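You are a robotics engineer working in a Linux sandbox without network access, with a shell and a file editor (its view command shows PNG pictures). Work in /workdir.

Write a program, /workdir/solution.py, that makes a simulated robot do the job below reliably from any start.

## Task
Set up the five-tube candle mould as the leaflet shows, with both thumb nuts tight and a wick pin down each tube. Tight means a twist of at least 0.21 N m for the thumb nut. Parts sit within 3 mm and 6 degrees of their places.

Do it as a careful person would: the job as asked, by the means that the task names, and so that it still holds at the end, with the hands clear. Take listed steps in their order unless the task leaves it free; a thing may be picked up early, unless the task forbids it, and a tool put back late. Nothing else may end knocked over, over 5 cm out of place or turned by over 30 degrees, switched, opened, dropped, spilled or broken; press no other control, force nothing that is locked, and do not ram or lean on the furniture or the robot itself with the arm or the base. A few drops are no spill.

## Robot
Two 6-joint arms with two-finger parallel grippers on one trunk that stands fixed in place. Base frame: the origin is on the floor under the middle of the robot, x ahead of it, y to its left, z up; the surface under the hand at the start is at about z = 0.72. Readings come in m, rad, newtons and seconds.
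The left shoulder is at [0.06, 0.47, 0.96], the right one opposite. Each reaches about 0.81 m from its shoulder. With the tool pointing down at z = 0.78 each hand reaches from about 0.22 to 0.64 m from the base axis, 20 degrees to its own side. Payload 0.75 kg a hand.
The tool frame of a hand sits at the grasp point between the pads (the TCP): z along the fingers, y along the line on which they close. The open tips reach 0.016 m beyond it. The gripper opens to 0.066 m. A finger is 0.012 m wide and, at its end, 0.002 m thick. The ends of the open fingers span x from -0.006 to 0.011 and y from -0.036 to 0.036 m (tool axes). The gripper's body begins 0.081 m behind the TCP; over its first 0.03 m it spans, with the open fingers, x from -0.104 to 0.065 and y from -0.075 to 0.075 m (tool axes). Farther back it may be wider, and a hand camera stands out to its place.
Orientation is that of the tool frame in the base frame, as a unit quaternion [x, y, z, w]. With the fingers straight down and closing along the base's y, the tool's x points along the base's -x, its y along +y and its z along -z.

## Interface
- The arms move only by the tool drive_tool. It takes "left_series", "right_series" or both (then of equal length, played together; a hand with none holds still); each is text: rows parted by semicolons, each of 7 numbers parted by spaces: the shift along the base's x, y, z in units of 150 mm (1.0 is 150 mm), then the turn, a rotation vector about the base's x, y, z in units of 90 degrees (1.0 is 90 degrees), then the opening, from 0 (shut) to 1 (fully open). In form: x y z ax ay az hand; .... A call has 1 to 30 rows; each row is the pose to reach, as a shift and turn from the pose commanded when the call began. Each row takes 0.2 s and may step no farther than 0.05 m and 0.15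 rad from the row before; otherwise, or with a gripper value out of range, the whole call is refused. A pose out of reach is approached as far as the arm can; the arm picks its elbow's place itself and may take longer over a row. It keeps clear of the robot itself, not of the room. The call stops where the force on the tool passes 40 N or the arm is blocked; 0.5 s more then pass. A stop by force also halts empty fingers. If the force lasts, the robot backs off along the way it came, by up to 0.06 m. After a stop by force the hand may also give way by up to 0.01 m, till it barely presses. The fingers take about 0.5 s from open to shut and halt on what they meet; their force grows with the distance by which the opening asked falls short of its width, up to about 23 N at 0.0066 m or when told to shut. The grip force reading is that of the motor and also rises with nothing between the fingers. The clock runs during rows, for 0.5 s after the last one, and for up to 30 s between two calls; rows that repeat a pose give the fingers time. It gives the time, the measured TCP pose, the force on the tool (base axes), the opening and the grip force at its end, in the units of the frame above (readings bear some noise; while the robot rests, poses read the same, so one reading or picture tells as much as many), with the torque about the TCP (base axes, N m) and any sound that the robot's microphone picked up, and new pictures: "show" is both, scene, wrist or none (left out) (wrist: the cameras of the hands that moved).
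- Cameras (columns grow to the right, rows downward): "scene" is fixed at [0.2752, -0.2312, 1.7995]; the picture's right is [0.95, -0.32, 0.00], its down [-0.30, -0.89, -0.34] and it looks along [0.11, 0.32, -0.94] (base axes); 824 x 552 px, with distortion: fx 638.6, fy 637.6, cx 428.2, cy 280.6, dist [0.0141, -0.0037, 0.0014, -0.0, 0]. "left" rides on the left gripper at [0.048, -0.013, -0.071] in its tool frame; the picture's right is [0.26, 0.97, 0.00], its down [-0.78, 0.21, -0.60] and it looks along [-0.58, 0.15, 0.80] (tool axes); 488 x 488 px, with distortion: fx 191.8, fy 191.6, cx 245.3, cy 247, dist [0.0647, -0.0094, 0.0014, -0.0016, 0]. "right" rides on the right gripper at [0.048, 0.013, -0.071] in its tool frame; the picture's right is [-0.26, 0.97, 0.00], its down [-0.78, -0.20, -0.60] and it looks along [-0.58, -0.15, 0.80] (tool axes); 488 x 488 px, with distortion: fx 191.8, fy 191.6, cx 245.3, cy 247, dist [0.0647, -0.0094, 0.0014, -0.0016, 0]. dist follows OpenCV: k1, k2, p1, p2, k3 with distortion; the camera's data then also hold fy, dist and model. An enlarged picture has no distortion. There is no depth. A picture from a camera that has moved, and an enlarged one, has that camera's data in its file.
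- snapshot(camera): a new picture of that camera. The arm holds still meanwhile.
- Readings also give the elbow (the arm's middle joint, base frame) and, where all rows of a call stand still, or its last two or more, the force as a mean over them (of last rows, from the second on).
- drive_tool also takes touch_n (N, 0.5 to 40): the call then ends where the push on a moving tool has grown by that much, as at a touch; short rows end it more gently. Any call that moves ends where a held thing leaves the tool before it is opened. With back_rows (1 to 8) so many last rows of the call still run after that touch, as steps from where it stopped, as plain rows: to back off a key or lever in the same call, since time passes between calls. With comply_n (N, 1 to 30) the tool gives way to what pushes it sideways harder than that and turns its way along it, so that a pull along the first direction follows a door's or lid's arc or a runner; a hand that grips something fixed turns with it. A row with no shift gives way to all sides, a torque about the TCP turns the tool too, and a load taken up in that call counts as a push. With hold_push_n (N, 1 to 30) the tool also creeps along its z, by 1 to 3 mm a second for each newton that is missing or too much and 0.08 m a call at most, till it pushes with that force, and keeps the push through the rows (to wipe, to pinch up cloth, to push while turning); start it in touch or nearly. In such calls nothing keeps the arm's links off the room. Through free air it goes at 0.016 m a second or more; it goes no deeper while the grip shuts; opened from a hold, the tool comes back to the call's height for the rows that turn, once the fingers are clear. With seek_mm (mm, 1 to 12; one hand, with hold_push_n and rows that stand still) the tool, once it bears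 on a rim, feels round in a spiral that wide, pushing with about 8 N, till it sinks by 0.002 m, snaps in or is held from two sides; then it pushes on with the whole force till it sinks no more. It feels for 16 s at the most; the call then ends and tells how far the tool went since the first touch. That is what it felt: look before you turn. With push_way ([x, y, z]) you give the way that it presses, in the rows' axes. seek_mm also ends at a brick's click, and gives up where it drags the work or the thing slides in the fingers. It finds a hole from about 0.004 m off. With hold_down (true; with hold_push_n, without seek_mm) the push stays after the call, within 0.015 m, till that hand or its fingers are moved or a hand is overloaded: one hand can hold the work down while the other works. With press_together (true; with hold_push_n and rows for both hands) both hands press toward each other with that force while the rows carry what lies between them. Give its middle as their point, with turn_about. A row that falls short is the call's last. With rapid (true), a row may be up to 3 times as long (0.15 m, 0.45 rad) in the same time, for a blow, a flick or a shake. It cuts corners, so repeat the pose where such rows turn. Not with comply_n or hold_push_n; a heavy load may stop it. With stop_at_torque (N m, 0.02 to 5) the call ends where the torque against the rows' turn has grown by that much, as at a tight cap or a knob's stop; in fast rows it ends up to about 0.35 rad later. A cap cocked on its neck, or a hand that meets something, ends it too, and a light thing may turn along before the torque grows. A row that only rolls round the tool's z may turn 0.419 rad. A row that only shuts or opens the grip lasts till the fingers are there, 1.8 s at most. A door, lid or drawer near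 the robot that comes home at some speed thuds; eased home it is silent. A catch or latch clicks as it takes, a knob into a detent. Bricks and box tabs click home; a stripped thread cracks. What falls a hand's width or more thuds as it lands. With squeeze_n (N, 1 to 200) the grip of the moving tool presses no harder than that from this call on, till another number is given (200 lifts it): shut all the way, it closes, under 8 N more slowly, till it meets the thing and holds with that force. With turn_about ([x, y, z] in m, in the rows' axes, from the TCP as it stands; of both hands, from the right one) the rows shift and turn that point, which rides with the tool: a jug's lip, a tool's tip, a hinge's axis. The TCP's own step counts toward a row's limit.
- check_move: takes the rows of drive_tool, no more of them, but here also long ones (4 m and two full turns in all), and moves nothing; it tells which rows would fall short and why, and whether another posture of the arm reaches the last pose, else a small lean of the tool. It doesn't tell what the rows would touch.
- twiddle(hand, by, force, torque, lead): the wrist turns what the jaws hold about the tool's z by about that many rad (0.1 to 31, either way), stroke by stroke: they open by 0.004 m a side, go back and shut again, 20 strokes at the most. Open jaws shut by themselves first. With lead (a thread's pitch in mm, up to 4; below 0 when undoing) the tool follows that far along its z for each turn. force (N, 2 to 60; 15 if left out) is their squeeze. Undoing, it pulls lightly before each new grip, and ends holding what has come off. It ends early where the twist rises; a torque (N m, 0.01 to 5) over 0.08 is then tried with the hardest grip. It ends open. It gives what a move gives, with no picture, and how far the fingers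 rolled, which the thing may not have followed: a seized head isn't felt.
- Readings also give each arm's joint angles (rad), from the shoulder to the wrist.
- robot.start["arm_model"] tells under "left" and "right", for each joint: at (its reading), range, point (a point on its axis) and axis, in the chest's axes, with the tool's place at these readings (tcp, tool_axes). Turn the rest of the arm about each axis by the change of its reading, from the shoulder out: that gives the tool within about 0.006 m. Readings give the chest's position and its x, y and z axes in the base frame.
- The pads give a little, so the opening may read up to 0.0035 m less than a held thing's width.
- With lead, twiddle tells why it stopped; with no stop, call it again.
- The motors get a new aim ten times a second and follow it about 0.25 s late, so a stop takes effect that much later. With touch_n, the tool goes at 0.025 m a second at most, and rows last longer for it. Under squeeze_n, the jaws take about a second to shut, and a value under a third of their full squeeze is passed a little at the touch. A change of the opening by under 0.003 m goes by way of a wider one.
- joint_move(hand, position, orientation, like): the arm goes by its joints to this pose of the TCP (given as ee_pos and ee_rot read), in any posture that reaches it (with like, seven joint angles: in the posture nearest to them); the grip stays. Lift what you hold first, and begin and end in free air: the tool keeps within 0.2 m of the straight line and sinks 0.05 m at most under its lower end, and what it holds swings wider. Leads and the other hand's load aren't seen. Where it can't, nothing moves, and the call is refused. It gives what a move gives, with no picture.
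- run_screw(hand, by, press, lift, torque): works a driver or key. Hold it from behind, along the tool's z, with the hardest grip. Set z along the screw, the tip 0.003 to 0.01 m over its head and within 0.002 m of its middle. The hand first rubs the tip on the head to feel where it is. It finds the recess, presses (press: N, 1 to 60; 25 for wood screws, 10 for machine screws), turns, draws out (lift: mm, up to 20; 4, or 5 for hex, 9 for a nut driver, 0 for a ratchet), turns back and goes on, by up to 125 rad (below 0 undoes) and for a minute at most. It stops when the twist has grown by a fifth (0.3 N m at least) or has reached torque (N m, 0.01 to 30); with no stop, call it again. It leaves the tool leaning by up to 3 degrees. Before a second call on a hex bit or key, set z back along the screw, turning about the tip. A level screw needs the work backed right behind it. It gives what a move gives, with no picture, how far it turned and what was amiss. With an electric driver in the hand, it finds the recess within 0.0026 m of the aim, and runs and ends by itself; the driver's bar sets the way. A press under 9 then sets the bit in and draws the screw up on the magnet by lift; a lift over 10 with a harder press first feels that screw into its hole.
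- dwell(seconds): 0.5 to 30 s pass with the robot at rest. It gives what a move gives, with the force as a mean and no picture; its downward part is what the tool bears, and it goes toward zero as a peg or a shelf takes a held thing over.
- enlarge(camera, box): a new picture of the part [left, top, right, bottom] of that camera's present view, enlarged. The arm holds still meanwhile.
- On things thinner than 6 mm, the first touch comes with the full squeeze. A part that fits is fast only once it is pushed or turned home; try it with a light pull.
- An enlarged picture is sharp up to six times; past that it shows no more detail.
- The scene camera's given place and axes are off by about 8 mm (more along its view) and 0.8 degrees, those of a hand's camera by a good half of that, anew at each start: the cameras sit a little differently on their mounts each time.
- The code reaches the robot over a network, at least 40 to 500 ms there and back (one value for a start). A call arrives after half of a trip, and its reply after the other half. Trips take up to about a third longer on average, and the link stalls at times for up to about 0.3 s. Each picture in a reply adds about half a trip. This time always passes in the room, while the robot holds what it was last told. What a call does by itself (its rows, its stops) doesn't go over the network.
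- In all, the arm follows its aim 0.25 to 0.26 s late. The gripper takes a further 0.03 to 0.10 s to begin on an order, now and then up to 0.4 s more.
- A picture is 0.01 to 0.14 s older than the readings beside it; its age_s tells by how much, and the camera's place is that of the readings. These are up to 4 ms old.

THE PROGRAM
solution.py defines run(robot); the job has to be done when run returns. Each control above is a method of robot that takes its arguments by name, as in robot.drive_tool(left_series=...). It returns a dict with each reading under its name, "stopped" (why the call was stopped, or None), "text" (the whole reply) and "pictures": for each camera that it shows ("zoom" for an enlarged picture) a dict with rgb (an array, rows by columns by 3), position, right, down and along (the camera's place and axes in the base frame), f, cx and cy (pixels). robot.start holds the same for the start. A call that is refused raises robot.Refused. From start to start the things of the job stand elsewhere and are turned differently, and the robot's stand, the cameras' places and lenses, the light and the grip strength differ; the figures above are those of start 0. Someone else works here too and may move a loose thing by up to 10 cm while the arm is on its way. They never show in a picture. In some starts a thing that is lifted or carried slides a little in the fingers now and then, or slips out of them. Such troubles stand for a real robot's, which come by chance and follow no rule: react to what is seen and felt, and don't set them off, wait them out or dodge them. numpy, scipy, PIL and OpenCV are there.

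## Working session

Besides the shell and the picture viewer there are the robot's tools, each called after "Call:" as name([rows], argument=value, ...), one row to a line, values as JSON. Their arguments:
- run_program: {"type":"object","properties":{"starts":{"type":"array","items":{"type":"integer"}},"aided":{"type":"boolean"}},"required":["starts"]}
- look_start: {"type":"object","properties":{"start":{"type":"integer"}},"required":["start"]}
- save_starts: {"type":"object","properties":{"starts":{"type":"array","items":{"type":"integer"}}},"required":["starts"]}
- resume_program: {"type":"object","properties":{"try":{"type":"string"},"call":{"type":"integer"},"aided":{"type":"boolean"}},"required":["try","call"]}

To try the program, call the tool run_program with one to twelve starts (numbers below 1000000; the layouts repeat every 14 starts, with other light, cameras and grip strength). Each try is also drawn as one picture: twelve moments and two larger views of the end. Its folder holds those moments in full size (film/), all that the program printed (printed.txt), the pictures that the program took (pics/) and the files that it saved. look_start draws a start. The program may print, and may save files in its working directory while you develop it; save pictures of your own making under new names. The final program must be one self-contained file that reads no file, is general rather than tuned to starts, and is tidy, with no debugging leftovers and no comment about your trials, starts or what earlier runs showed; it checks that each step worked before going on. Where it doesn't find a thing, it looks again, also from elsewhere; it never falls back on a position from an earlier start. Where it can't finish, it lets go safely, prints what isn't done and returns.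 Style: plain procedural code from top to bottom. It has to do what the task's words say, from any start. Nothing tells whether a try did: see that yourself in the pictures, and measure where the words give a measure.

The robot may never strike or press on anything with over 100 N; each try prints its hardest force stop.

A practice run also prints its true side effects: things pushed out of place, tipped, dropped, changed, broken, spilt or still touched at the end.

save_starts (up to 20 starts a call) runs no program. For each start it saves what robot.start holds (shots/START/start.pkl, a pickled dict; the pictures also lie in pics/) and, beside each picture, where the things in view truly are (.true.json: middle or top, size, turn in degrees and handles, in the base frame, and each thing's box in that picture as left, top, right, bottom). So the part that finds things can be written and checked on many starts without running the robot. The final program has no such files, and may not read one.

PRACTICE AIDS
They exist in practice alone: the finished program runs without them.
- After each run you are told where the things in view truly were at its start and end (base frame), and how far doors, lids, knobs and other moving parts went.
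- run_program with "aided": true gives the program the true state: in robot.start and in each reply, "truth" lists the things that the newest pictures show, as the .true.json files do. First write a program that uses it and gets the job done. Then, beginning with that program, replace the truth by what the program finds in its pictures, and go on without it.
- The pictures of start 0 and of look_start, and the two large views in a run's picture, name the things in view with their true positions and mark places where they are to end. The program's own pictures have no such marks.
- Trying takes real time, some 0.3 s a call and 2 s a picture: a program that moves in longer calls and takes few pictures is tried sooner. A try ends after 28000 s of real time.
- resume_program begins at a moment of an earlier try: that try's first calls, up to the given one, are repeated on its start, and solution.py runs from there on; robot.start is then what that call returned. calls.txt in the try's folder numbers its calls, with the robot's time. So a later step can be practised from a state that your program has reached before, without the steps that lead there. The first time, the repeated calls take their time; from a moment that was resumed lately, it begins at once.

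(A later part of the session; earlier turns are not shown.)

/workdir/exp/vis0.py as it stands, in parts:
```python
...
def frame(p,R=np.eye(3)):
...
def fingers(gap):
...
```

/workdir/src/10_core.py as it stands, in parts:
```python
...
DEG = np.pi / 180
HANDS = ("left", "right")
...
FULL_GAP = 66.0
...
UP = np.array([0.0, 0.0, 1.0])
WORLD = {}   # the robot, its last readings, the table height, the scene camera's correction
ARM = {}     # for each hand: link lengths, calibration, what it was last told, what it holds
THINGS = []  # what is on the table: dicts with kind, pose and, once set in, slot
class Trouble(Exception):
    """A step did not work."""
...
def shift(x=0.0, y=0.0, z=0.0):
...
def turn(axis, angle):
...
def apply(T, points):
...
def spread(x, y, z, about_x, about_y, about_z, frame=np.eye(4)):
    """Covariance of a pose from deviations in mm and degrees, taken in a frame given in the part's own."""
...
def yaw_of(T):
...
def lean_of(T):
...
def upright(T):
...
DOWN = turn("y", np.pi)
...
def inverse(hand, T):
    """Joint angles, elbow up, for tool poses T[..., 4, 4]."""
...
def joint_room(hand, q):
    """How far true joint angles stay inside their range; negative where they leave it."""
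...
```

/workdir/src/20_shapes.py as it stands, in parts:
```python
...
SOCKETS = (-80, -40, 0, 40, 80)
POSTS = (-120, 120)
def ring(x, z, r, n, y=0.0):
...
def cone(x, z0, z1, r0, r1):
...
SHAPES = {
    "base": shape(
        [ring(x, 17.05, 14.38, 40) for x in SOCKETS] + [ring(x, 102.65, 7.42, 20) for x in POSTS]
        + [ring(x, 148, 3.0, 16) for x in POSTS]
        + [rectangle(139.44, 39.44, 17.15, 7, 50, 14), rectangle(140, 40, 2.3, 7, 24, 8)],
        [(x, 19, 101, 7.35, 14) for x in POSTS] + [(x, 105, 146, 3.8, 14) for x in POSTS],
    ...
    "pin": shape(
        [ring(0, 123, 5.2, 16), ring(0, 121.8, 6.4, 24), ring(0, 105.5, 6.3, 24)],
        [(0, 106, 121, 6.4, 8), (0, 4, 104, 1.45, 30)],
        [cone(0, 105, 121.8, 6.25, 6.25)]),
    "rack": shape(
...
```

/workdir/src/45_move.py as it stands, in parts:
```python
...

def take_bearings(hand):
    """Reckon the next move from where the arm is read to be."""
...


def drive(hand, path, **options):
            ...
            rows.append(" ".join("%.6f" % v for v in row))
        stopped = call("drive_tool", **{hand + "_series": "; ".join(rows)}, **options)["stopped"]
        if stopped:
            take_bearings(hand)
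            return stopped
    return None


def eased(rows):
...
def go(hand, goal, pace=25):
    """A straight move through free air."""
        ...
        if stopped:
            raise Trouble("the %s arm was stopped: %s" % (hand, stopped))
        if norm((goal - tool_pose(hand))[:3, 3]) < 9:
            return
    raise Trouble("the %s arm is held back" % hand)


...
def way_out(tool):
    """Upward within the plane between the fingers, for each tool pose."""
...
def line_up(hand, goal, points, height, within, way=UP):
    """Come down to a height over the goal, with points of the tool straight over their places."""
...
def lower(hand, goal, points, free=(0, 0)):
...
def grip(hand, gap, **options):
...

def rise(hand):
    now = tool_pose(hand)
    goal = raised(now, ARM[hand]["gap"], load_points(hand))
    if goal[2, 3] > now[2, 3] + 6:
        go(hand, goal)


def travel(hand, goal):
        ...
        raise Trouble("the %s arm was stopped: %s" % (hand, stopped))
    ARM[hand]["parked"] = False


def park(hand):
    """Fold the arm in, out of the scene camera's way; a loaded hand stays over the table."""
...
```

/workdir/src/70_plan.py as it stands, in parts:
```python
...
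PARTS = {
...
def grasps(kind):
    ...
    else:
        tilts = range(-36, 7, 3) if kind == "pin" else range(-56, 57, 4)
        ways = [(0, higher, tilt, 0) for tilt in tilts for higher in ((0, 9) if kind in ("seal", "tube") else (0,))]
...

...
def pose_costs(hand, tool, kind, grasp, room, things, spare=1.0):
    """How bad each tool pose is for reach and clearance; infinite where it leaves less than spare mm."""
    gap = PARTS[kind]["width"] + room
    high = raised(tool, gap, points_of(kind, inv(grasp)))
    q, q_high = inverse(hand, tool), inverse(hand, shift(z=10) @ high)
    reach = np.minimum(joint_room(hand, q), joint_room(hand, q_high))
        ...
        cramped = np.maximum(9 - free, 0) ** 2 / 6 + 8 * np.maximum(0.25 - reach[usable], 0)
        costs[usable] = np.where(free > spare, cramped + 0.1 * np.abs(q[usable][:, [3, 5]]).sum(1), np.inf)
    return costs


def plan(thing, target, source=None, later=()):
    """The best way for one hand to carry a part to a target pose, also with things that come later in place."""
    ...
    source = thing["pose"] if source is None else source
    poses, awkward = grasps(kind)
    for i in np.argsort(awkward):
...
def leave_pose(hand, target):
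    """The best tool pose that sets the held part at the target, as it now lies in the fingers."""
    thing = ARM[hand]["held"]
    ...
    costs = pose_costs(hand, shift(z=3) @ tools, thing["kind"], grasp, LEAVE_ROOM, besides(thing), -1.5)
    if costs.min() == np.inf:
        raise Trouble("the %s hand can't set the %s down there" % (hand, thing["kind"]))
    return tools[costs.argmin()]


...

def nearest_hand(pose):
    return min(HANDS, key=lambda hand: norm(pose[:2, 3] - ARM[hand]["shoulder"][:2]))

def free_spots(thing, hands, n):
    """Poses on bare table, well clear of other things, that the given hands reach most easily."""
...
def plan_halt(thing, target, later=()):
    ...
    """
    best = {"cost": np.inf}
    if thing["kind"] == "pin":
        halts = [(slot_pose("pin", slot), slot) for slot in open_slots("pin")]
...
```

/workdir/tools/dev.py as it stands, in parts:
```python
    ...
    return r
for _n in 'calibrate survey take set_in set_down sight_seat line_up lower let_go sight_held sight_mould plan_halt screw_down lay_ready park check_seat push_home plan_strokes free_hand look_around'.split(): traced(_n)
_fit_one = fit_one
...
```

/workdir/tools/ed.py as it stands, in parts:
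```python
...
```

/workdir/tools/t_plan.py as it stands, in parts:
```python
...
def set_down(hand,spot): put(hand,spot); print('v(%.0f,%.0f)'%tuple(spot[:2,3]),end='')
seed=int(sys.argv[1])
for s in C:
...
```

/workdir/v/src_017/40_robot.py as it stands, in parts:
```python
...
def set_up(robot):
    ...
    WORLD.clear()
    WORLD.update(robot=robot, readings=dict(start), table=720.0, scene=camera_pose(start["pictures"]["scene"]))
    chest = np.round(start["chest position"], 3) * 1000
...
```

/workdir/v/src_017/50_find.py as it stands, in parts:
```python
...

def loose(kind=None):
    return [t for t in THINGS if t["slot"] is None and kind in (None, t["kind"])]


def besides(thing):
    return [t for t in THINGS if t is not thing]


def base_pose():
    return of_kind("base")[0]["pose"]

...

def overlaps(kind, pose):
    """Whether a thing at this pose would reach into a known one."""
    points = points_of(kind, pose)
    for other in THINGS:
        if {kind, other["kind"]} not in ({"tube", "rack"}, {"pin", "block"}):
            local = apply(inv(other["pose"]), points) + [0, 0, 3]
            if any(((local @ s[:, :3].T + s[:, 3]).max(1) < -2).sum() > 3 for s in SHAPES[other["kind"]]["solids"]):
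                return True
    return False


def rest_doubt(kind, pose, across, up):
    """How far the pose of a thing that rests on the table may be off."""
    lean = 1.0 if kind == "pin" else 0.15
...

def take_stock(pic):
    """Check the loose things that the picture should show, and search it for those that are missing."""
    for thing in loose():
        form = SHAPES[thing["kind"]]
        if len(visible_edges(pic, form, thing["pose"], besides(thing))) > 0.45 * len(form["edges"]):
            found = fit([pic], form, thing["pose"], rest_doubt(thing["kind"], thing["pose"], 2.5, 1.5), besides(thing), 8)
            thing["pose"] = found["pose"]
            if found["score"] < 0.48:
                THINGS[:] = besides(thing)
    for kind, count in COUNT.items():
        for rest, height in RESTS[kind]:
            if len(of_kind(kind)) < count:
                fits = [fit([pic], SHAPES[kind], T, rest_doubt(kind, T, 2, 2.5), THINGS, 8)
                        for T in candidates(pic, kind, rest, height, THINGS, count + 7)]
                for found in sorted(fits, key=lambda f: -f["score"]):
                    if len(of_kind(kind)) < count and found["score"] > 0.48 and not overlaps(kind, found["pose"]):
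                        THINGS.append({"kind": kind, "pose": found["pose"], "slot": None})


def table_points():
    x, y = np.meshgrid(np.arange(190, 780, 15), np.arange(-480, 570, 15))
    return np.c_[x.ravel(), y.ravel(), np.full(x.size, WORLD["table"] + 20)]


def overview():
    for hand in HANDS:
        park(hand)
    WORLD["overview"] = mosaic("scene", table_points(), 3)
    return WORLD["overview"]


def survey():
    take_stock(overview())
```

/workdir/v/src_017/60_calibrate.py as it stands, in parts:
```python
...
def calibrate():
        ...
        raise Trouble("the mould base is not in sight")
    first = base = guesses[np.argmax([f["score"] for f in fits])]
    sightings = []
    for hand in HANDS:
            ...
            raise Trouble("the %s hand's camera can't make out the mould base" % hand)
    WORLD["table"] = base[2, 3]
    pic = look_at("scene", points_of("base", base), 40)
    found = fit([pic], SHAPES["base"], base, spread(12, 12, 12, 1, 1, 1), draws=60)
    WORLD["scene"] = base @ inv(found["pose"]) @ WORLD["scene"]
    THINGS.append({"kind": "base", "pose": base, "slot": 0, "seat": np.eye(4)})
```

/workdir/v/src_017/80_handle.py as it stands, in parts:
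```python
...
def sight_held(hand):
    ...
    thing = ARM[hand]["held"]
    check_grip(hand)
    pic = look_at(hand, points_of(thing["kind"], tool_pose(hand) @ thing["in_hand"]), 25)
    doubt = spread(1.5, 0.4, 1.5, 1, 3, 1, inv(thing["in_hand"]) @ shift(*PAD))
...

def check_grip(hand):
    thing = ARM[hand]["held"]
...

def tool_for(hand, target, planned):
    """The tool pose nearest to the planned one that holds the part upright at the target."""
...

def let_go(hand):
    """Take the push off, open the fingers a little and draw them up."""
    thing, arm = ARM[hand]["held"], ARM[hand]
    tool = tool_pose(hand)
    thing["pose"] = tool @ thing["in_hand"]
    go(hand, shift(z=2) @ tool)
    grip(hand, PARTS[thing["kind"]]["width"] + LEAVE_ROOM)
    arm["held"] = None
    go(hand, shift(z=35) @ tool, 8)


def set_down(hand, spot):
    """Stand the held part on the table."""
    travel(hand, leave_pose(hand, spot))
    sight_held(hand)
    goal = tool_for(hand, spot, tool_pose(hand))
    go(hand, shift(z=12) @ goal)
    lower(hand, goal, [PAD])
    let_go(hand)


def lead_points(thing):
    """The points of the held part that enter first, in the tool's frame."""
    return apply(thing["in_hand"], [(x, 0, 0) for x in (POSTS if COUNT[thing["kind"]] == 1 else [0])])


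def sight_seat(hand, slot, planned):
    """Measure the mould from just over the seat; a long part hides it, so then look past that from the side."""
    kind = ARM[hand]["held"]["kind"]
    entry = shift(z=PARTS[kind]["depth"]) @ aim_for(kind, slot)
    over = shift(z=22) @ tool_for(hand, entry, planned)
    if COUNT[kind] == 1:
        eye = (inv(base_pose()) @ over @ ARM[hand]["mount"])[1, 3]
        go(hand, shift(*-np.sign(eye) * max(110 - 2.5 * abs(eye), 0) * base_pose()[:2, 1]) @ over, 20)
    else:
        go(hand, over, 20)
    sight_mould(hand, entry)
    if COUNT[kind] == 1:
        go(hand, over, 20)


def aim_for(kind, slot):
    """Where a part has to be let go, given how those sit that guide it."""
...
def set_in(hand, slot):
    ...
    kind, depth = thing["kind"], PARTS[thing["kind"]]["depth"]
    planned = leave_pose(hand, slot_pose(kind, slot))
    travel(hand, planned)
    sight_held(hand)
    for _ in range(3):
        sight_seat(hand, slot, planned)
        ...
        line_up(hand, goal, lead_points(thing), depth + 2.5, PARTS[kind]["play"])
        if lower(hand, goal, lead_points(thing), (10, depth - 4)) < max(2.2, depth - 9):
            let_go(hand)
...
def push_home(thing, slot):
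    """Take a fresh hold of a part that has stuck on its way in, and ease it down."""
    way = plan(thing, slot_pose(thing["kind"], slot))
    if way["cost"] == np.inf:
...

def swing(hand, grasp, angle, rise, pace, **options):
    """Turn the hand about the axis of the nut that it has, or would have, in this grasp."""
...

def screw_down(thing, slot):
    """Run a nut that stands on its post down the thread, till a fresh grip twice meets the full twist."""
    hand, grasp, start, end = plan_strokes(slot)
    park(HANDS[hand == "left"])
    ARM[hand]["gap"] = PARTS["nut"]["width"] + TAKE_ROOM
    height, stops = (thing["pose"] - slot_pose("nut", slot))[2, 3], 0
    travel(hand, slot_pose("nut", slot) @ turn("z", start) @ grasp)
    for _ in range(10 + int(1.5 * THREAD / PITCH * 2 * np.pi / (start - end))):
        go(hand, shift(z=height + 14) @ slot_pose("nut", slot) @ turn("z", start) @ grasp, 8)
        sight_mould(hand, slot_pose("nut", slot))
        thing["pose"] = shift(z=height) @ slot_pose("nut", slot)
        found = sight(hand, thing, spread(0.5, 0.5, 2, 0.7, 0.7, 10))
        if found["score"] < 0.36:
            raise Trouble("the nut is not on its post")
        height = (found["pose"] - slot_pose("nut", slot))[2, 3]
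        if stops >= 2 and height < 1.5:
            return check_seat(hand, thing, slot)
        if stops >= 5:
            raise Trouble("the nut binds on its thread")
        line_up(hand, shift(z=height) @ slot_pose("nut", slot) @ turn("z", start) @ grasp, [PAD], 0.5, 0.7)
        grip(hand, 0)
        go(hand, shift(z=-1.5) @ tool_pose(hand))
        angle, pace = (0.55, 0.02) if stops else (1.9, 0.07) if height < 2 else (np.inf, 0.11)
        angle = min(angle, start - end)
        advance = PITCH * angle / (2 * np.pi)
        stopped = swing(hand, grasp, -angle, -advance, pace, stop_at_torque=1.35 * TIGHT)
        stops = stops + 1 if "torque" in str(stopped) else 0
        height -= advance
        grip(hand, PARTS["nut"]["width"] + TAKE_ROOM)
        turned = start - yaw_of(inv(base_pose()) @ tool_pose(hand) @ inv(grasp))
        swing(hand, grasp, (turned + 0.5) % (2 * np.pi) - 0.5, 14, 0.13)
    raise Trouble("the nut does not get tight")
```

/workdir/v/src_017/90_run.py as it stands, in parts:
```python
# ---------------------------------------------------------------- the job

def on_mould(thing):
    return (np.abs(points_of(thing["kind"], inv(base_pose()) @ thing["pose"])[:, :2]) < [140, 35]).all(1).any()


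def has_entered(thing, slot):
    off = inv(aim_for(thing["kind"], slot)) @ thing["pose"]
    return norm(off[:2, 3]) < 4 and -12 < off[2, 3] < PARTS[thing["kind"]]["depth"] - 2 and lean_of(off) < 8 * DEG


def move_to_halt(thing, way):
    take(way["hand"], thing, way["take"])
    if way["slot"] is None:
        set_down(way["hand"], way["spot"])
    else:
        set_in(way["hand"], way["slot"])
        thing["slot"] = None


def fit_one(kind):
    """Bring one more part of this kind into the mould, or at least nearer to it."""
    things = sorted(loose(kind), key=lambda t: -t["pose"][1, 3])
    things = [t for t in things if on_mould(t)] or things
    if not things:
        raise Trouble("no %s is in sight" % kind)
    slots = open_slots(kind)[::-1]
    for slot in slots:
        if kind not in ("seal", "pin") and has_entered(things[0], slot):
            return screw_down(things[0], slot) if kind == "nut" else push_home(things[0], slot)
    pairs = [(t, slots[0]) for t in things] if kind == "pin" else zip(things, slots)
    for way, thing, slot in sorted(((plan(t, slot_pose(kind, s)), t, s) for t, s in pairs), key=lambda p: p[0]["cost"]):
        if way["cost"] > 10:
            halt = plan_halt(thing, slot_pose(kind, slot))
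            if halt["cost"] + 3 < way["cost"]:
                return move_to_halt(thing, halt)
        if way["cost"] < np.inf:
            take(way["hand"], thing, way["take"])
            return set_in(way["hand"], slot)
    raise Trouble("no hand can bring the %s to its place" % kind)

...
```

View /workdir/v/a.jpg

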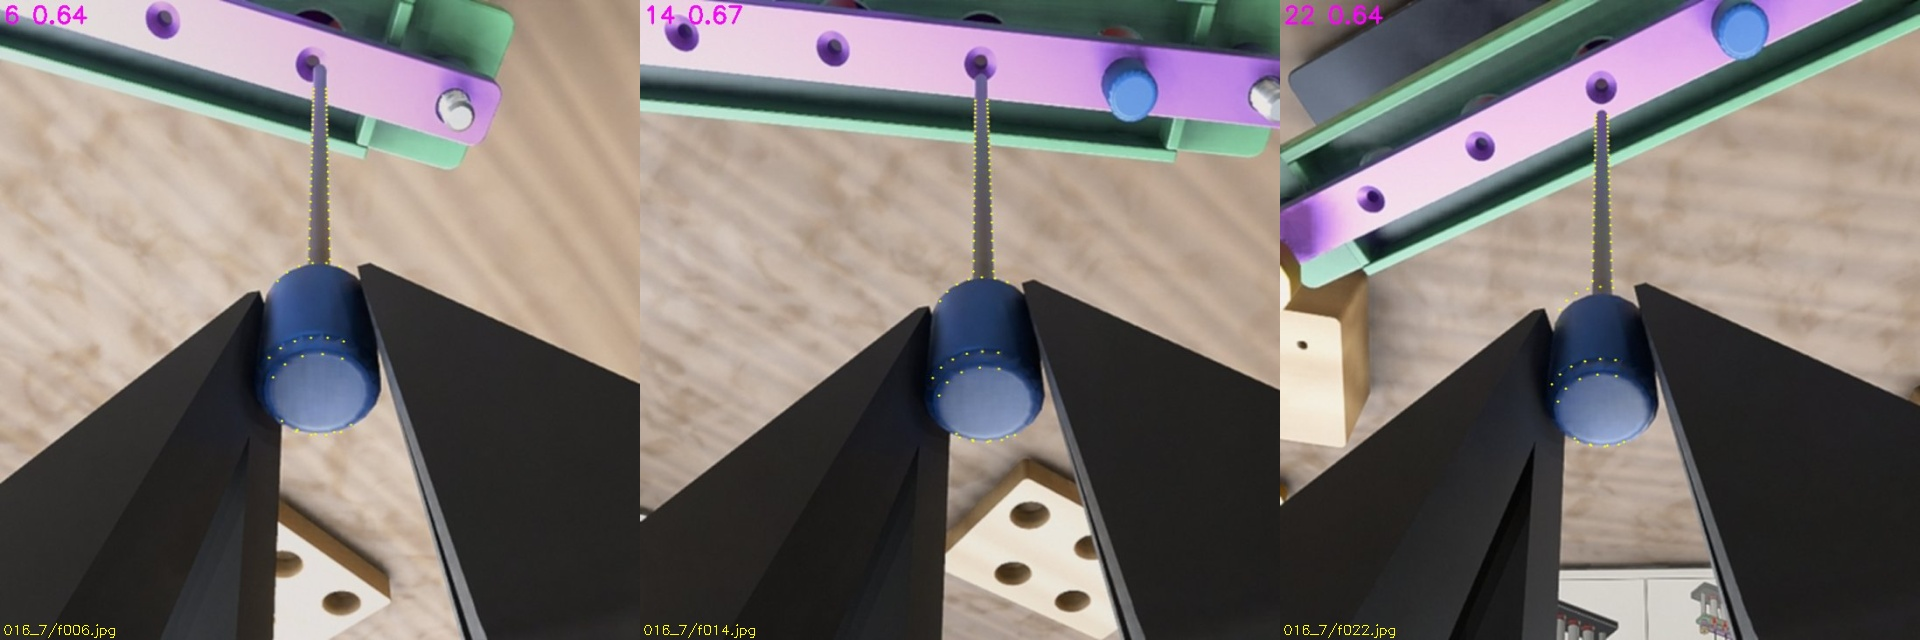

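```bash
cd /workdir; python3 - <<'E'
exec(open('tools/ed.py').read())
sub('20_shapes.py','''ring(0, 105.5, 6.3, 24)],
        [(0, 106, 121, 6.4, 8), (0, 4, 104, 1.45, 30)],
        [cone(0, 105, 121.8, 6.25, 6.25)]),''','''ring(0, 105.5, 6.3, 24), ring(0, 1, 1.35, 40)],
        [(0, 106, 121, 6.4, 8), (0, 24, 104, 1.45, 20), (0, 2, 24, 1.45, 14)],
        [cone(0, 105, 121.8, 6.25, 6.25), cone(0, 1, 106, 1.45, 1.45)]),''')
E
cat > /tmp/t.py <<'E'
exec(open('tools/off.py').read())
def fits(run):
    f=open('runs/%s/fits.pkl'%run,'rb')
    while 1:
        try: yield pickle.load(f)
        except EOFError: return
ims=[]
for i,d in enumerate(fits('016_start7'),1):
    if i in (3,4,6,11,12,14,19,20,22):
        pic=d['pic']; r=fit([pic],SHAPES['pin'],d['prior'],d['cov'],draws=24); r2=fit([pic],SHAPES['pin'],d['prior'],d['cov'],draws=60)
        print(i,'%.2f'%r['score'],(inv(pic['tool'])@d['result']['pose'])[:3,3],(inv(pic['tool'])@r['pose'])[:3,3],(inv(pic['tool'])@r2['pose'])[:3,3])
        im=draw(pic,[(SHAPES['pin'],r['pose'])],z=3); u=(project(pic,r['pose'][:3,3])*3).astype(int); im=cv2.copyMakeBorder(im,100,100,100,100,0); ims.append(im[u[1]:u[1]+260,u[0]:u[0]+200])
cv2.imwrite('v/a.jpg',tile(ims,9))
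E
python3 /tmp/t.py
```

```text
3 0.65 [  1.52  -0.37 124.34] [  3.83   0.25 124.15] [  3.83   0.25 124.15]
4 0.64 [ -0.15  -0.81 125.15] [  3.53   0.15 124.35] [  3.53   0.15 124.35]
6 0.66 [  0.36  -0.78 125.77] [  3.47   0.06 125.47] [  3.47   0.06 125.47]
11 0.66 [  3.21  -1.37 125.21] [  7.93  -0.11 124.81] [  7.92  -0.11 124.81]
12 0.66 [  3.67  -1.19 125.82] [  7.64  -0.13 125.41] [  7.65  -0.13 125.41]
14 0.65 [  3.92  -1.09 126.17] [  7.56  -0.12 125.69] [  7.53  -0.13 125.9 ]
19 0.63 [  1.9   -0.66 124.7 ] [  1.44  -0.8  124.69] [  1.44  -0.8  124.69]
20 0.61 [  1.5    0.07 124.91] [  1.29   0.09 124.78] [  1.29   0.09 124.77]
22 0.68 [  2.38   0.27 125.22] [  1.11  -0.04 125.32] [  1.11  -0.04 125.32]
```

View /workdir/v/a.jpg

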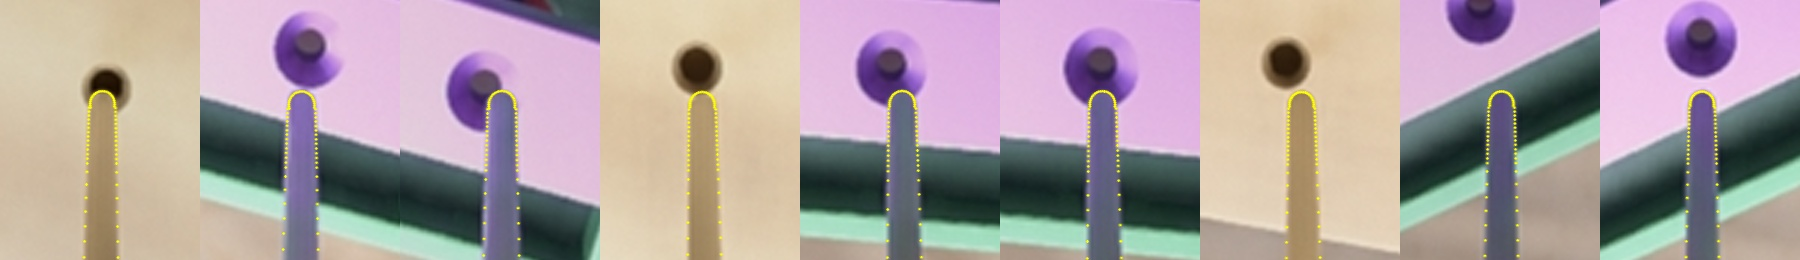

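```bash
cd /workdir; cat > /tmp/t.py <<'E'
exec(open('tools/off.py').read())
import types
for s in (0,):
  set_up(types.SimpleNamespace(start=pickle.load(open('shots/%d/start.pkl'%s,'rb'))))
  for t in (-24,-36,-42,-48,-54,-60):
    g=shift(0,0,114+abs(t)/30)@turn('y',t*DEG)@DOWN@shift(*-PAD)
    print(t,lens_pixels('right',apply(tool_pose('right')@inv(g),[[0,0,0],[0,0,-8],[0,0,-22],[40,0,-22],[0,60,-22],[0,-60,-22]]))[0].round().tolist())
import glob
print(sorted(round(pickle.load(open(f,'rb'))['pictures']['right']['f']) for f in glob.glob('shots/*/start.pkl')))
E
python3 /tmp/t.py
```

```text
-24 [[228.0, 102.0], [228.0, 96.0], [226.0, 87.0], [239.0, 136.0], [302.0, 59.0], [159.0, 110.0]]
-36 [[217.0, 60.0], [215.0, 51.0], [213.0, 36.0], [230.0, 99.0], [305.0, -3.0], [133.0, 67.0]]
-42 [[209.0, 34.0], [207.0, 23.0], [204.0, 4.0], [224.0, 77.0], [308.0, -44.0], [115.0, 40.0]]
-48 [[200.0, 4.0], [197.0, -11.0], [193.0, -36.0], [217.0, 51.0], [312.0, -47.0], [93.0, 8.0]]
-54 [[189.0, -32.0], [185.0, -46.0], [179.0, -47.0], [209.0, 20.0], [317.0, -47.0], [64.0, -30.0]]
-60 [[176.0, -47.0], [171.0, -47.0], [161.0, -47.0], [199.0, -17.0], [326.0, -47.0], [28.0, -51.0]]
[192, 192, 192, 192, 192, 192, 192, 192, 192, 192, 192, 192, 192, 192]
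```

```bash
cd /workdir; python3 - <<'E'
exec(open('tools/ed.py').read())
sub('70_plan.py','range(-36, 7, 3)','range(-48, 7, 3)')
sub('40_robot.py','''table=720.0, scene=camera_pose(start["pictures"]["scene"]))''','''table=720.0, scene=camera_pose(start["pictures"]["scene"]),
                 lost=[], setbacks=0, random=np.random.default_rng(0))''')
# ---- moving
sub('45_move.py','''["stopped"]
        if stopped:
''','''["stopped"]
        if arm["held"] and finger_gap(hand) < 4:
            thing, arm["held"] = arm["held"], None
            forget(thing)
            raise Trouble("the %s has left the fingers" % thing["kind"])
        if stopped:
''')
sub('45_move.py','''def rise(hand):
    now''','''def rise(hand):
    if ARM[hand]["gap"] == 0 and not ARM[hand]["held"]:
        grip(hand, finger_gap(hand) + 10)
    now''')
sub('45_move.py','''    rise(hand)
    take_bearings(hand)
''','''    ARM[hand]["parked"] = False
    rise(hand)
    take_bearings(hand)
''')
sub('45_move.py','''(hand, stopped))
    ARM[hand]["parked"] = False
''','''(hand, stopped))
''')
# ---- finding
block('50_find.py','def loose(','def besides','''def loose(kind=None):
    return [t for t in THINGS if t["slot"] is None and kind in (None, t["kind"])]


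def forget(thing):
    THINGS[:] = besides(thing)
    WORLD["lost"].append(thing)


''')
block('50_find.py','def overlaps','def rest_doubt','''def overlaps(kind, pose):
    """Whether a thing at this pose would reach into a known one."""
    points = points_of(kind, pose)
    points = np.vstack([points, (points + points.mean(0)) / 2])
    for other in THINGS:
        if {kind, other["kind"]} not in ({"tube", "rack"}, {"pin", "block"}):
            local = apply(inv(other["pose"]), points + 3 * UP)
            if any(((local @ s[:, :3].T + s[:, 3]).max(1) < -2).sum() > 3 for s in SHAPES[other["kind"]]["solids"]):
                return True
    return False


''')
block('50_find.py','def take_stock','def table_points','''def take_stock(pic):
    """Check the loose things that the picture should show, and search it for those that are missing."""
    for thing in loose():
        form, in_hand = SHAPES[thing["kind"]], any(ARM[hand]["held"] is thing for hand in HANDS)
        if not in_hand and len(visible_edges(pic, form, thing["pose"], besides(thing))) > 0.45 * len(form["edges"]):
            found = fit([pic], form, thing["pose"], rest_doubt(thing["kind"], thing["pose"], 2.5, 1.5), besides(thing), 8)
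            thing["pose"] = found["pose"]
            if found["score"] < 0.48:
                forget(thing)
    for kind, count in COUNT.items():
        for rest, height in RESTS[kind]:
            if len(of_kind(kind)) < count:
                fits = [fit([pic], SHAPES[kind], T, rest_doubt(kind, T, 2, 2.5), THINGS, 8)
                        for T in candidates(pic, kind, rest, height, THINGS, count + 7)]
                for found in sorted(fits, key=lambda f: -f["score"]):
                    plain = found["score"] > 0.48 and found["count"] > 0.3 * len(SHAPES[kind]["edges"])
                    if len(of_kind(kind)) < count and plain and not overlaps(kind, found["pose"]):
                        THINGS.append({"kind": kind, "pose": found["pose"], "slot": None})


def find_mould(pic):
    form, pose = mould_shape(), base_pose()
    doubt = spread(4, 4, 0.3, 0.05, 0.05, 1.5)
    fits = [fit([pic], form, pose, doubt, loose())]
    if fits[0]["score"] < 0.4:
        for T in candidates(pic, "base", np.eye(4), 16, loose(), 4):
            fits.append(fit([pic], form, T @ turn("z", np.pi * round(yaw_of(inv(T) @ pose) / np.pi)), doubt, loose()))
    found = max(fits, key=lambda f: f["score"])
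    if found["score"] >= 0.4:
        set_base(upright(found["pose"]))


''')
block('50_find.py','def overview',None,'''def overview():
    for hand in HANDS:
        park(hand)
        if ARM[hand]["held"]:
            ARM[hand]["held"]["pose"] = tool_pose(hand) @ ARM[hand]["held"]["in_hand"]
    WORLD["overview"] = mosaic("scene", table_points(), 3)
    return WORLD["overview"]


def nearest_hand(pose):
    return min(HANDS, key=lambda hand: norm(pose[:2, 3] - ARM[hand]["shoulder"][:2]))


def look_closer(place):
    """Take stock of the table round a place with the camera of the nearer hand."""
    hand = nearest_hand(place)
    outward = np.arctan2(*(place[:2, 3] - ARM[hand]["shoulder"][:2])[::-1])
    tools = shift(*place[:2, 3], WORLD["table"]) @ turn("z", outward) @ turn("y", np.arange(0, -60, -5) * DEG) @ DOWN
    tools = raised(tools @ shift(40, 0, -270), FULL_GAP)
    park(HANDS[hand == "left"])
    rise(hand)
    ARM[hand]["gap"] = FULL_GAP
    travel(hand, tools[np.minimum(joint_room(hand, inverse(hand, tools)), 0.1).argmax()])
    take_stock(look_at(hand, place[:3, 3], 170))


def missing():
    return [kind for kind in PARTS if len(of_kind(kind)) < COUNT[kind]]


def survey():
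    """Find out how things stand; what the scene camera misses is sought with the hands' cameras."""
    pic = overview()
    find_mould(pic)
    take_stock(pic)
    last = WORLD["lost"][-1]["pose"] if WORLD["lost"] else base_pose()
    places = [shift(x, y, WORLD["table"]) for x in (300, 470, 640) for y in (-380, -130, 130, 380)]
    for place in sorted(places, key=lambda place: norm((place - last)[:2, 3])):
        if missing() and not any(ARM[hand]["held"] for hand in HANDS):
            look_closer(place)


''')
# ---- calibration
sub('60_calibrate.py','''    first = base = guesses[np.argmax([f["score"] for f in fits])]
''','''    best = np.argmax([f["score"] for f in fits])
    first = base = guesses[best]
''')
sub('60_calibrate.py','''    WORLD["table"] = base[2, 3]
    pic = look_at("scene", points_of("base", base), 40)
    found = fit([pic], SHAPES["base"], base, spread(12, 12, 12, 1, 1, 1), draws=60)
''','''    pic = look_at("scene", points_of("base", base), 40)
    found = fit([pic], SHAPES["base"], base, spread(12, 12, 12, 1, 1, 1), draws=60)
    before, after = (onto_plane(pic, project(pic, points_of("base", f["pose"])), base[2, 3]) for f in (fits[best], found))
    if np.median(norm(after - before, axis=1)) > 2:
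        raise Trouble("the mould base has been moved")
    WORLD["table"] = base[2, 3]
''')
# ---- planning
sub('70_plan.py','''        costs[usable] = np.where(free > spare, cramped + 0.1 * np.abs(q[usable][:, [3, 5]]).sum(1), np.inf)
    return costs
''','''        costs[usable] = np.where(free > spare, cramped + 0.1 * np.abs(q[usable][:, [3, 5]]).sum(1), np.inf)
    return costs + max(WORLD["setbacks"] - 1, 0) * WORLD["random"].uniform(0, 2, len(costs))
''')
sub('70_plan.py','''infinite where it leaves less than spare mm."""''','''infinite where it leaves less than spare mm.

    After repeated setbacks the costs are stirred, so that another way gets tried.
    """''')
block('70_plan.py','def plan(','    poses, awkward = grasps(kind)','''def plan(kind, source, target, things):
    """The best way for one hand to carry a part from one pose to another among these things."""
    best = {"cost": np.inf}
''')
sub('70_plan.py','''as it now lies in the fingers."""''','''as it now lies in the fingers, or None."""''')
sub('70_plan.py','''    if costs.min() == np.inf:
        raise Trouble("the %s hand can't set the %s down there" % (hand, thing["kind"]))
    return tools[costs.argmin()]
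''','''    return tools[costs.argmin()] if costs.min() < np.inf else None
''')
block('70_plan.py','def nearest_hand','def free_spots','')
block('70_plan.py','    best = {"cost": np.inf}\n    if thing["kind"] == "pin":',None,'''    kind, best = thing["kind"], {"cost": np.inf}
    if kind == "pin":
        halts = [(slot_pose("pin", slot), slot) for slot in open_slots("pin")]
    else:
        halts = [(spot, None) for spot in free_spots(thing, {nearest_hand(thing["pose"]), nearest_hand(target)}, 8)]
    for spot, slot in halts:
        onward = plan(kind, spot, target, besides(thing) + list(later))["cost"]
        if onward < best["cost"]:
            first = plan(kind, thing["pose"], spot, besides(thing))
            if first["cost"] + onward < best["cost"]:
                best = dict(first, cost=first["cost"] + onward, spot=spot, slot=slot)
    return best


def in_the_way(thing):
    """The loose parts without which a hand would get at this one."""
    kind, pose = thing["kind"], thing["pose"]
    kept, movable, blocking = [], [], []
    for other in sorted(besides(thing), key=lambda t: -norm((t["pose"] - pose)[:2, 3])):
        near = norm(points_of(other["kind"], other["pose"]) - pose[:3, 3], axis=1).min() < 230
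        (movable if near and other["slot"] is None and other["kind"] in PARTS else kept).append(other)
    if plan(kind, pose, pose, kept)["cost"] < np.inf:
        for other in movable:
            (kept if plan(kind, pose, pose, kept + [other])["cost"] < np.inf else blocking).append(other)
    return blocking


def plan_drag(nut):
    """A pin, the way to take it, and the tool poses in which it hooks the nut and draws it to where a hand gets at it."""
    crowd = np.vstack([points_of(t["kind"], t["pose"]) for t in besides(nut)])[:, :2]
    for length in (60, 90, 120, 160):
        best = (np.inf,)
        for angle in np.arange(0, 360, 15) * DEG:
            steps = np.linspace(0, length, 8)
            path = shift(steps * np.cos(angle), steps * np.sin(angle)) @ upright(nut["pose"])
            if norm(crowd - path[1:, None, :2, 3], axis=2).min() < 22 or path[-1, 0, 3] > max(path[0, 0, 3] + 20, 640):
                continue
            onward = plan("nut", path[-1], path[-1], besides(nut))["cost"]
            for pin in loose("pin") if onward < min(best[0], 16) else ():
                way = plan("pin", pin["pose"], path[0], besides(pin))
                if way["cost"] < np.inf:
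                    grasp = inv(pin["pose"]) @ way["take"]
                    tools = shift(z=3) @ path[:, None] @ spins("pin") @ grasp
                    costs = np.max([pose_costs(way["hand"], row, "pin", grasp, 0, besides(pin)) for row in tools], 0)
                    if onward + way["cost"] + costs.min() < best[0]:
                        best = (onward + way["cost"] + costs.min(), pin, way, tools[[0, -1], costs.argmin()])
        if len(best) > 1:
            return best[1:]
    raise Trouble("no hand gets at the nut")


''')
# ---- handling
sub('80_handle.py','''    check_grip(hand)
    pic = look_at(hand, points_of(thing["kind"], tool''','''    pic = look_at(hand, points_of(thing["kind"], tool''')
block('80_handle.py','def check_grip','def tool_for','''def close_in(hand, thing, tool, way, squeeze=200):
    """Shut the fingers on a part, coming from the given way and looking for it again twice. Gives the tool's pose."""
    kind = thing["kind"]
    grasp, hold = inv(thing["pose"]) @ tool, apply(inv(thing["pose"]) @ tool, PAD)
    for across in (4, 1.5):
        found = sight(hand, thing, rest_doubt(kind, thing["pose"], across, 1))
        if found["score"] < 0.4:
            forget(thing)
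            raise Trouble("the %s is not where it was" % kind)
        moved = apply(found["pose"], hold) - apply(tool, PAD)
        thing["pose"] = found["pose"]
        tool = found["pose"] @ grasp if COUNT[kind] == 1 else shift(*moved) @ tool
        if across > 2:
            go(hand, shift(*way * (22 + (kind == "tube") * 10)) @ tool)
    line_up(hand, tool, [PAD], 0, 1.0, way)
    in_hand = inv(tool_pose(hand)) @ thing["pose"]
    if grip(hand, 0, squeeze_n=squeeze) < 4:
        raise Trouble("the fingers have missed the %s" % kind)
    thing.update(slot=None, home=thing["pose"], in_hand=shift(y=-apply(in_hand, hold)[1]) @ in_hand)
    ARM[hand]["held"] = thing
    return tool


def seize(hand, thing, tool, squeeze=200):
    park(HANDS[hand == "left"])
    rise(hand)
    ARM[hand]["gap"] = PARTS[thing["kind"]]["width"] + TAKE_ROOM
    travel(hand, tool)
    go(hand, shift(*22 * way_out(tool) + (28 + (thing["kind"] == "tube") * 10) * UP) @ tool)
    return close_in(hand, thing, tool, way_out(tool), squeeze)


def on_mould(kind, pose):
    return (np.abs(points_of(kind, inv(base_pose()) @ pose)[:, :2]) < [140, 35]).all(1).any()


def pin_depth(pose):
    """How deep a pin stands in the mould or in its block."""
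    return PARTS["pin"]["depth"] if on_mould("pin", pose) else 42


def take(hand, thing, tool):
    """Pick a part up. A pin is drawn out with a light grip, in which it can swivel instead of binding in its hole."""
    if thing["kind"] == "pin":
        tool = seize(hand, thing, tool, 2.5)
        for above in range(15, pin_depth(thing["pose"]) + 25, 20):
            go(hand, shift(z=above) @ tool, 8)
        grip(hand, 0, squeeze_n=200)
    else:
        go(hand, shift(z=25) @ seize(hand, thing, tool), 8)
    sight_held(hand)


def carry_over(hand, target):
    """Bring the held part high over the target. Gives the tool pose in which it is to be left there."""
    planned = leave_pose(hand, target)
    if planned is None:
        raise Trouble("the %s hand can't set the %s down there" % (hand, ARM[hand]["held"]["kind"]))
    travel(hand, planned)
    sight_held(hand)
    return planned


''')
block('80_handle.py','def let_go','def aim_for','''def let_go(hand):
    """Take the push off, open the fingers a little and draw them up."""
    thing, arm = ARM[hand]["held"], ARM[hand]
    tool = tool_pose(hand)
    thing["pose"], arm["held"] = tool @ thing["in_hand"], None
    go(hand, shift(z=2) @ tool)
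    grip(hand, PARTS[thing["kind"]]["width"] + LEAVE_ROOM)
    if abs(tool[2, 1]) > 0.1:
        tool = shift(*18 * way_out(tool)) @ tool
        go(hand, tool, 8)
    go(hand, shift(z=35) @ tool, 8)


def lead_points(thing):
    """The points of the held part that enter first, in the tool's frame."""
    return apply(thing["in_hand"], [(x, 0, 0) for x in (POSTS if COUNT[thing["kind"]] == 1 else [0])])


def set_down(hand, spot):
    """Stand the held part on the table."""
    goal = tool_for(hand, spot, carry_over(hand, spot))
    go(hand, shift(z=12) @ goal)
    lower(hand, goal, [PAD])
    let_go(hand)


def put_down(hand):
    """Empty the hand: a pin goes back into the hole it came from, another part onto free table."""
    thing = ARM[hand]["held"]
    if thing["kind"] != "pin":
        spots = free_spots(thing, {hand, nearest_hand(base_pose())}, 20)
        return set_down(hand, next((spot for spot in spots if leave_pose(hand, spot) is not None), thing["home"]))
    depth = pin_depth(thing["home"])
    hole = shift(*apply(thing["home"], depth * UP) - depth * UP)
    goal = tool_for(hand, hole, carry_over(hand, hole))
    go(hand, shift(z=depth + 22) @ goal)
    sight_held(hand)
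    goal = tool_for(hand, hole, goal)
    line_up(hand, goal, lead_points(thing), depth + 2.5, 0.5)
    if lower(hand, goal, lead_points(thing), (10, depth - 4)) > depth - 30:
        raise Trouble("the pin does not go back into its hole")
    let_go(hand)


def sight_seat(hand, slot, planned):
    """Measure the mould from just over the seat, or from beside it where the load or the hand's lean hides it."""
    kind = ARM[hand]["held"]["kind"]
    entry = shift(z=PARTS[kind]["depth"]) @ aim_for(kind, slot)
    over = shift(z=22) @ tool_for(hand, entry, planned)
    steps = []
    if COUNT[kind] == 1:
        eye = (inv(base_pose()) @ over @ ARM[hand]["mount"])[1, 3]
        near, far = min(2.5 * abs(eye) - 110, 0), 110 + 2.5 * abs(eye)
        steps = [np.sign(eye) * step * base_pose()[:2, 1] for step in (near, 0.7 * near, far, 0.4 * near)]
    elif kind == "pin" and lean_of(over @ DOWN) > 30 * DEG:
        steps = [-60 * over[:2, 2]]
    views = [shift(*step) @ over for step in steps if joint_room(hand, inverse(hand, shift(*step) @ over)) > 0.02]
    go(hand, (views + [over])[0], 20)
    sight_mould(hand, entry)
    if views:
        go(hand, over, 20)


''')
sub('80_handle.py','''    planned = leave_pose(hand, slot_pose(kind, slot))
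    travel(hand, planned)
    sight_held(hand)
    for _''','''    planned = carry_over(hand, slot_pose(kind, slot))
    for _''')
sub('80_handle.py','< max(2.2, depth - 9):','< np.clip(depth - 9, 2.2, 60):')
sub('80_handle.py','''plan(thing, slot_pose(thing["kind"], slot))''','''plan(thing["kind"], thing["pose"], slot_pose(thing["kind"], slot), besides(thing))''')
block('80_handle.py','def swing','    take_bearings','''def drag_out(nut):
    """Draw a nut that no hand gets at into the open, with a pin as a hook, and put the pin back."""
    pin, way, (start, end) = plan_drag(nut)
    hand = way["hand"]
    take(hand, pin, way["take"])
    travel(hand, start)
    go(hand, shift(z=35) @ start)
    sight_held(hand)
    found = sight(hand, nut, rest_doubt("nut", nut["pose"], 4, 1))
    if found["score"] < 0.4:
        raise Trouble("the nut is not where it was")
    hook = tool_for(hand, shift(z=3) @ upright(found["pose"]), start)
    line_up(hand, hook, lead_points(pin), 14, 1.0)
    go(hand, hook, 4)
    pull = (end - hook)[:2, 3]
    go(hand, shift(*pull) @ hook, 5)
    nut["pose"] = shift(*pull) @ found["pose"]
    go(hand, shift(*pull, 25) @ hook, 8)
    sight_held(hand)
    put_down(hand)
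    survey()


def swing(hand, grasp, angle, rise, pace, **options):
    """Turn the hand about the axis of the nut that it has, or would have, in this grasp."""
''')
block('80_handle.py','def screw_down',None,'''def screw_down(thing, slot):
    """Run a nut that stands on its post down the thread, till one fresh grip after another meets the full twist."""
    hand, grasp, start, end = plan_strokes(slot)
    park(HANDS[hand == "left"])
    rise(hand)
    ARM[hand]["gap"] = PARTS["nut"]["width"] + TAKE_ROOM
    height, stops = (thing["pose"] - slot_pose("nut", slot))[2, 3], 0
    to_turn = height / PITCH * 2 * np.pi
    travel(hand, slot_pose("nut", slot) @ turn("z", start) @ grasp)
    while to_turn > -45:
        go(hand, shift(z=height + 14) @ slot_pose("nut", slot) @ turn("z", start) @ grasp, 8)
        sight_mould(hand, slot_pose("nut", slot))
        thing["pose"] = shift(z=height) @ slot_pose("nut", slot)
        found = sight(hand, thing, spread(0.5, 0.5, 2, 0.7, 0.7, 10))
        if found["score"] < 0.36:
            raise Trouble("the nut is not on its post")
        height = (found["pose"] - slot_pose("nut", slot))[2, 3]
        if stops > 2 and height < 4:
            return thing.update(slot=slot, seat=shift(slot, 0, PARTS["nut"]["seat"]) @ turn("z", yaw_of(inv(base_pose()) @ found["pose"])))
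        if stops > 5:
            raise Trouble("the nut binds on its thread")
        line_up(hand, shift(z=0.85 * height) @ slot_pose("nut", slot) @ turn("z", start) @ grasp, [PAD], 0, 0.7)
        grip(hand, 0, squeeze_n=200)
        go(hand, shift(z=-1.5) @ tool_pose(hand))
        angle, pace = (0.9, 0.06) if stops else (1.9, 0.07) if height < 2 else (np.inf, 0.11)
        angle = min(angle, start - end)
        advance = PITCH * angle / (2 * np.pi)
        stopped = swing(hand, grasp, -angle, -advance, pace, stop_at_torque=TIGHT * (1.35 if to_turn > -18 else 1.05))
        stops = stops + 1 if "torque" in str(stopped) else max(stops - 0.5, 0)
        height, to_turn = height - advance, to_turn - angle
        grip(hand, PARTS["nut"]["width"] + TAKE_ROOM)
        turned = start - yaw_of(inv(base_pose()) @ tool_pose(hand) @ inv(grasp))
        swing(hand, grasp, (turned + 0.5) % (2 * np.pi) - 0.5, 14, 0.13)
    raise Trouble("the nut does not get tight")


''')
open('src/90_run.py','w').write('''# ---------------------------------------------------------------- the job

def has_entered(thing, slot):
    off = inv(aim_for(thing["kind"], slot)) @ thing["pose"]
    return norm(off[:2, 3]) < 4 and -12 < off[2, 3] < PARTS[thing["kind"]]["depth"] - 2 and lean_of(off) < 8 * DEG


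def move_to_halt(thing, way):
    take(way["hand"], thing, way["take"])
    if way["slot"] is None:
        set_down(way["hand"], way["spot"])
    else:
        set_in(way["hand"], way["slot"])
        thing["slot"] = None


def make_room(thing):
    """Deal with a part that no hand can bring to its place."""
    look_closer(thing["pose"])
    blocking = in_the_way(thing)
    for other in blocking:
        if other["kind"] != "pin":
            halt = plan_halt(other, slot_pose(other["kind"], open_slots(other["kind"])[-1]))
            if halt["cost"] < np.inf:
                return move_to_halt(other, halt)
    if thing["kind"] == "nut" and plan("nut", thing["pose"], thing["pose"], besides(thing))["cost"] == np.inf:
        return drag_out(thing)
    raise Trouble("no hand can bring the %s to its place" % thing["kind"])


def fit_one(kind):
    """Bring one more part of this kind into the mould, or at least nearer to it."""
    things = sorted(loose(kind), key=lambda t: -t["pose"][1, 3])
    things = [t for t in things if on_mould(kind, t["pose"])] or things
    if not things:
        raise Trouble("no %s is in sight" % kind)
    slots = open_slots(kind)[::-1]
    for slot in slots:
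        if kind not in ("seal", "pin") and has_entered(things[0], slot):
            return screw_down(things[0], slot) if kind == "nut" else push_home(things[0], slot)
    pairs = [(t, slots[0]) for t in things] if kind == "pin" else zip(things, slots)
    ways = [(plan(kind, t["pose"], slot_pose(kind, slot), besides(t)), t, slot) for t, slot in pairs]
    for way, thing, slot in sorted(ways, key=lambda w: w[0]["cost"]):
        if way["cost"] > (25 if kind == "pin" else 10):
            halt = plan_halt(thing, slot_pose(kind, slot))
            if halt["cost"] + 3 < way["cost"]:
                return move_to_halt(thing, halt)
        if way["cost"] < np.inf:
            take(way["hand"], thing, way["take"])
            return set_in(way["hand"], slot)
    make_room(things[0])


def lay_ready():
    """Move the trough, the bar and the nuts clear while the hands can still get at them past the mould."""
    later = [{"kind": "tube", "pose": slot_pose("tube", slot)} for slot in SOCKETS]
    for thing in loose("trough") + loose("bar") + loose("nut"):
        kind = thing["kind"]
        target = thing["pose"] if kind == "nut" else slot_pose(kind, 0)
        cost = plan(kind, thing["pose"], target, besides(thing) + later)["cost"]
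        if cost > (25 if kind == "nut" else 10):
            halt = plan_halt(thing, slot_pose(kind, open_slots(kind)[0]), later)
            if halt["cost"] < cost:
                move_to_halt(thing, halt)
        if kind != "nut":
            later.append({"kind": kind, "pose": target})


def parts_to_fit():
    return [kind for kind in PARTS for _ in range(COUNT[kind] - len(of_kind(kind)) + len(loose(kind)))]


def next_step():
    kind = parts_to_fit()[0]
    if not THINGS:
        calibrate()
    if WORLD.get("surveyed for") != kind:
        survey()
        WORLD["surveyed for"] = kind
    for hand in HANDS:
        if ARM[hand]["held"]:
            put_down(hand)
    if kind == "tube" and len(open_slots(kind)) == COUNT[kind]:
        lay_ready()
    fit_one(kind)


def run(robot):
    set_up(robot)
    steps_in_vain = 0
    while parts_to_fit() and steps_in_vain < 12:
        before = len(parts_to_fit())
        try:
            next_step()
        except (Trouble, robot.Refused) as trouble:
            print("Setback:", trouble)
            WORLD["setbacks"] += 1
            WORLD["surveyed for"] = None
        steps_in_vain += 1
        if len(parts_to_fit()) < before:
            steps_in_vain = WORLD["setbacks"] = 0
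    for clear in (put_down, put_down, park):
        for hand in HANDS:
            try:
                if ARM[hand]["held"] or clear is park:
                    clear(hand)
            except (Trouble, robot.Refused) as trouble:
                print("Setback:", trouble)
    print("Not done; still to be fitted: " + ", ".join(parts_to_fit()) if parts_to_fit() else "The mould is set up.")
''')
E
sed -i 's/free_hand look_around/put_down look_closer drag_out make_room in_the_way find_mould stand_up plan_pass/' tools/dev.py
python3 - <<'E'
s=open('/workdir/tools/t_plan.py').read()
s=s.replace("seed=int","""def look_closer(p): pass
def drag_out(nut):
    pin,way,(a,b)=plan_drag(nut); nut['pose']=shift(*(b-a)[:2,3])@nut['pose']; print(' drag',pin['pose'][:2,3].round(),'lean %.0f'%(lean_of(a@DOWN)/DEG),(b-a)[:2,3].round(),(inv(a)@b)[:3,3].round(),end='')
seed=int""")
open('/workdir/tools/t_plan.py','w').write(s)
E
for L in "0 2 13" "5 10 11"; do python3 tools/t_plan.py 1 $L > /tmp/p_${L:0:1}.txt & done; wait; cat /tmp/p_0.txt /tmp/p_5.txt
```

```text
L0: | seal l0/20/2 l8/20/2 l12/9/2 l24/10/2 l24/15/2 | tube l29/6/10v(280,30) l38/8/8v(435,400) l4/15/19 l12/20/9 l24/20/15 l32/20/9 l44/20/4 | trough l7/10/16 | bar l14/20/4 | nut l20/17/8[l tilt 0 span 280] r20/9/6[r tilt 28 span 100] | pin r48/18/2@-40 l33/5/5@80 r48/13/2@-40 l33/5/4@40 r48/9/2@-40 l33/5/4@0 r48/18/2@-40 r36/20/2@-80 t 31
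L2: | seal l0/11/2 l4/19/2 l20/19/1 l24/15/2 l24/17/2 | tube l0/15/20 l0/20/10 l0/20/9 l20/13/19 l32/20/7 | trough l0/9/16 | bar l21/17/3 | nut l16/11/8[l tilt 0 span 280] r28/13/4[l tilt 0 span 280] | pin r48/20/1@-80 l12/5/4@80 r49/9/1@-80 l0/5/2@40 r48/20/1@-80 l0/5/2@0 r48/19/1@-80 l0/5/2@-40 r48/20/1@-80 t 27
L13: | seal l0/15/2 l16/20/2 l8/9/2 l24/10/2 l24/2/2 | tube l26/5/16v(360,465) l0/20/18 l4/20/20 l12/20/9 l12/20/9 l36/20/9 | trough l14/13/16 | bar l0/20/4 | nut l0/20/8[l tilt 0 span 280] r8/18/8[r tilt 16 span 160] | pin r28/13/1@-80 l21/5/5@80 r28/17/1@-80 l21/5/5@40 r46/10/2@0 r40/20/2@-40 r28/20/1@-80 t 65
L5: | seal l8/16/2 l20/19/2 l32/13/2 l4/10/15v(395,45) r24/12/2 l4/10/15v(395,45) r24/12/2 | tube l35/4/10v(305,240) l31/12/12v(360,215) l4/20/10 l12/20/7 l24/20/9 r28/20/11 l32/20/7 | trough l21/9/16 | bar l21/19/4 | nut r8/11/8[r tilt 0 span 280] drag [ 563. -201.] lean 48 [  0. -60.] [ 31. -39. -34.] r28/4/8[l tilt 0 span 280] | pin r13/16/4@80 r13/15/4@40 r13/16/4@0 r12/20/4@-40 r19/20/5@-80 t 86
L10: | seal l0/16/2 l0/16/2 l24/12/2 l24/15/2 l44/6/2 | tube l32/10/10v(290,180) l0/20/18 l0/20/8 l0/20/9 l4/20/10 l36/20/6 | trough l14/16/16 | bar l0/15/4 | nut r0/9/8[r tilt 0 span 280] r4/11/10v(265,-170) l40/5/8[l tilt 0 span 280] | pin r48/20/2@80 r37/9/2@40 r30/19/1@0 r19/16/1@-40 r19/20/5@-80 t 67
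L11: | seal l20/19/1 l16/11/2 l32/13/2 l32/13/2 l44/9/5 | tube l8/20/15 l16/20/5 l32/20/18 l28/15/7 r40/9/9 | trough r7/20/17 | bar r21/19/4 | nut r4/16/8[r tilt 0 span 280] r32/11/7[l tilt 0 span 280] | pin r31/19/1@80 r28/20/3@40 r22/17/5@0 r13/20/4@-40 r13/20/4@-80 t 20
```

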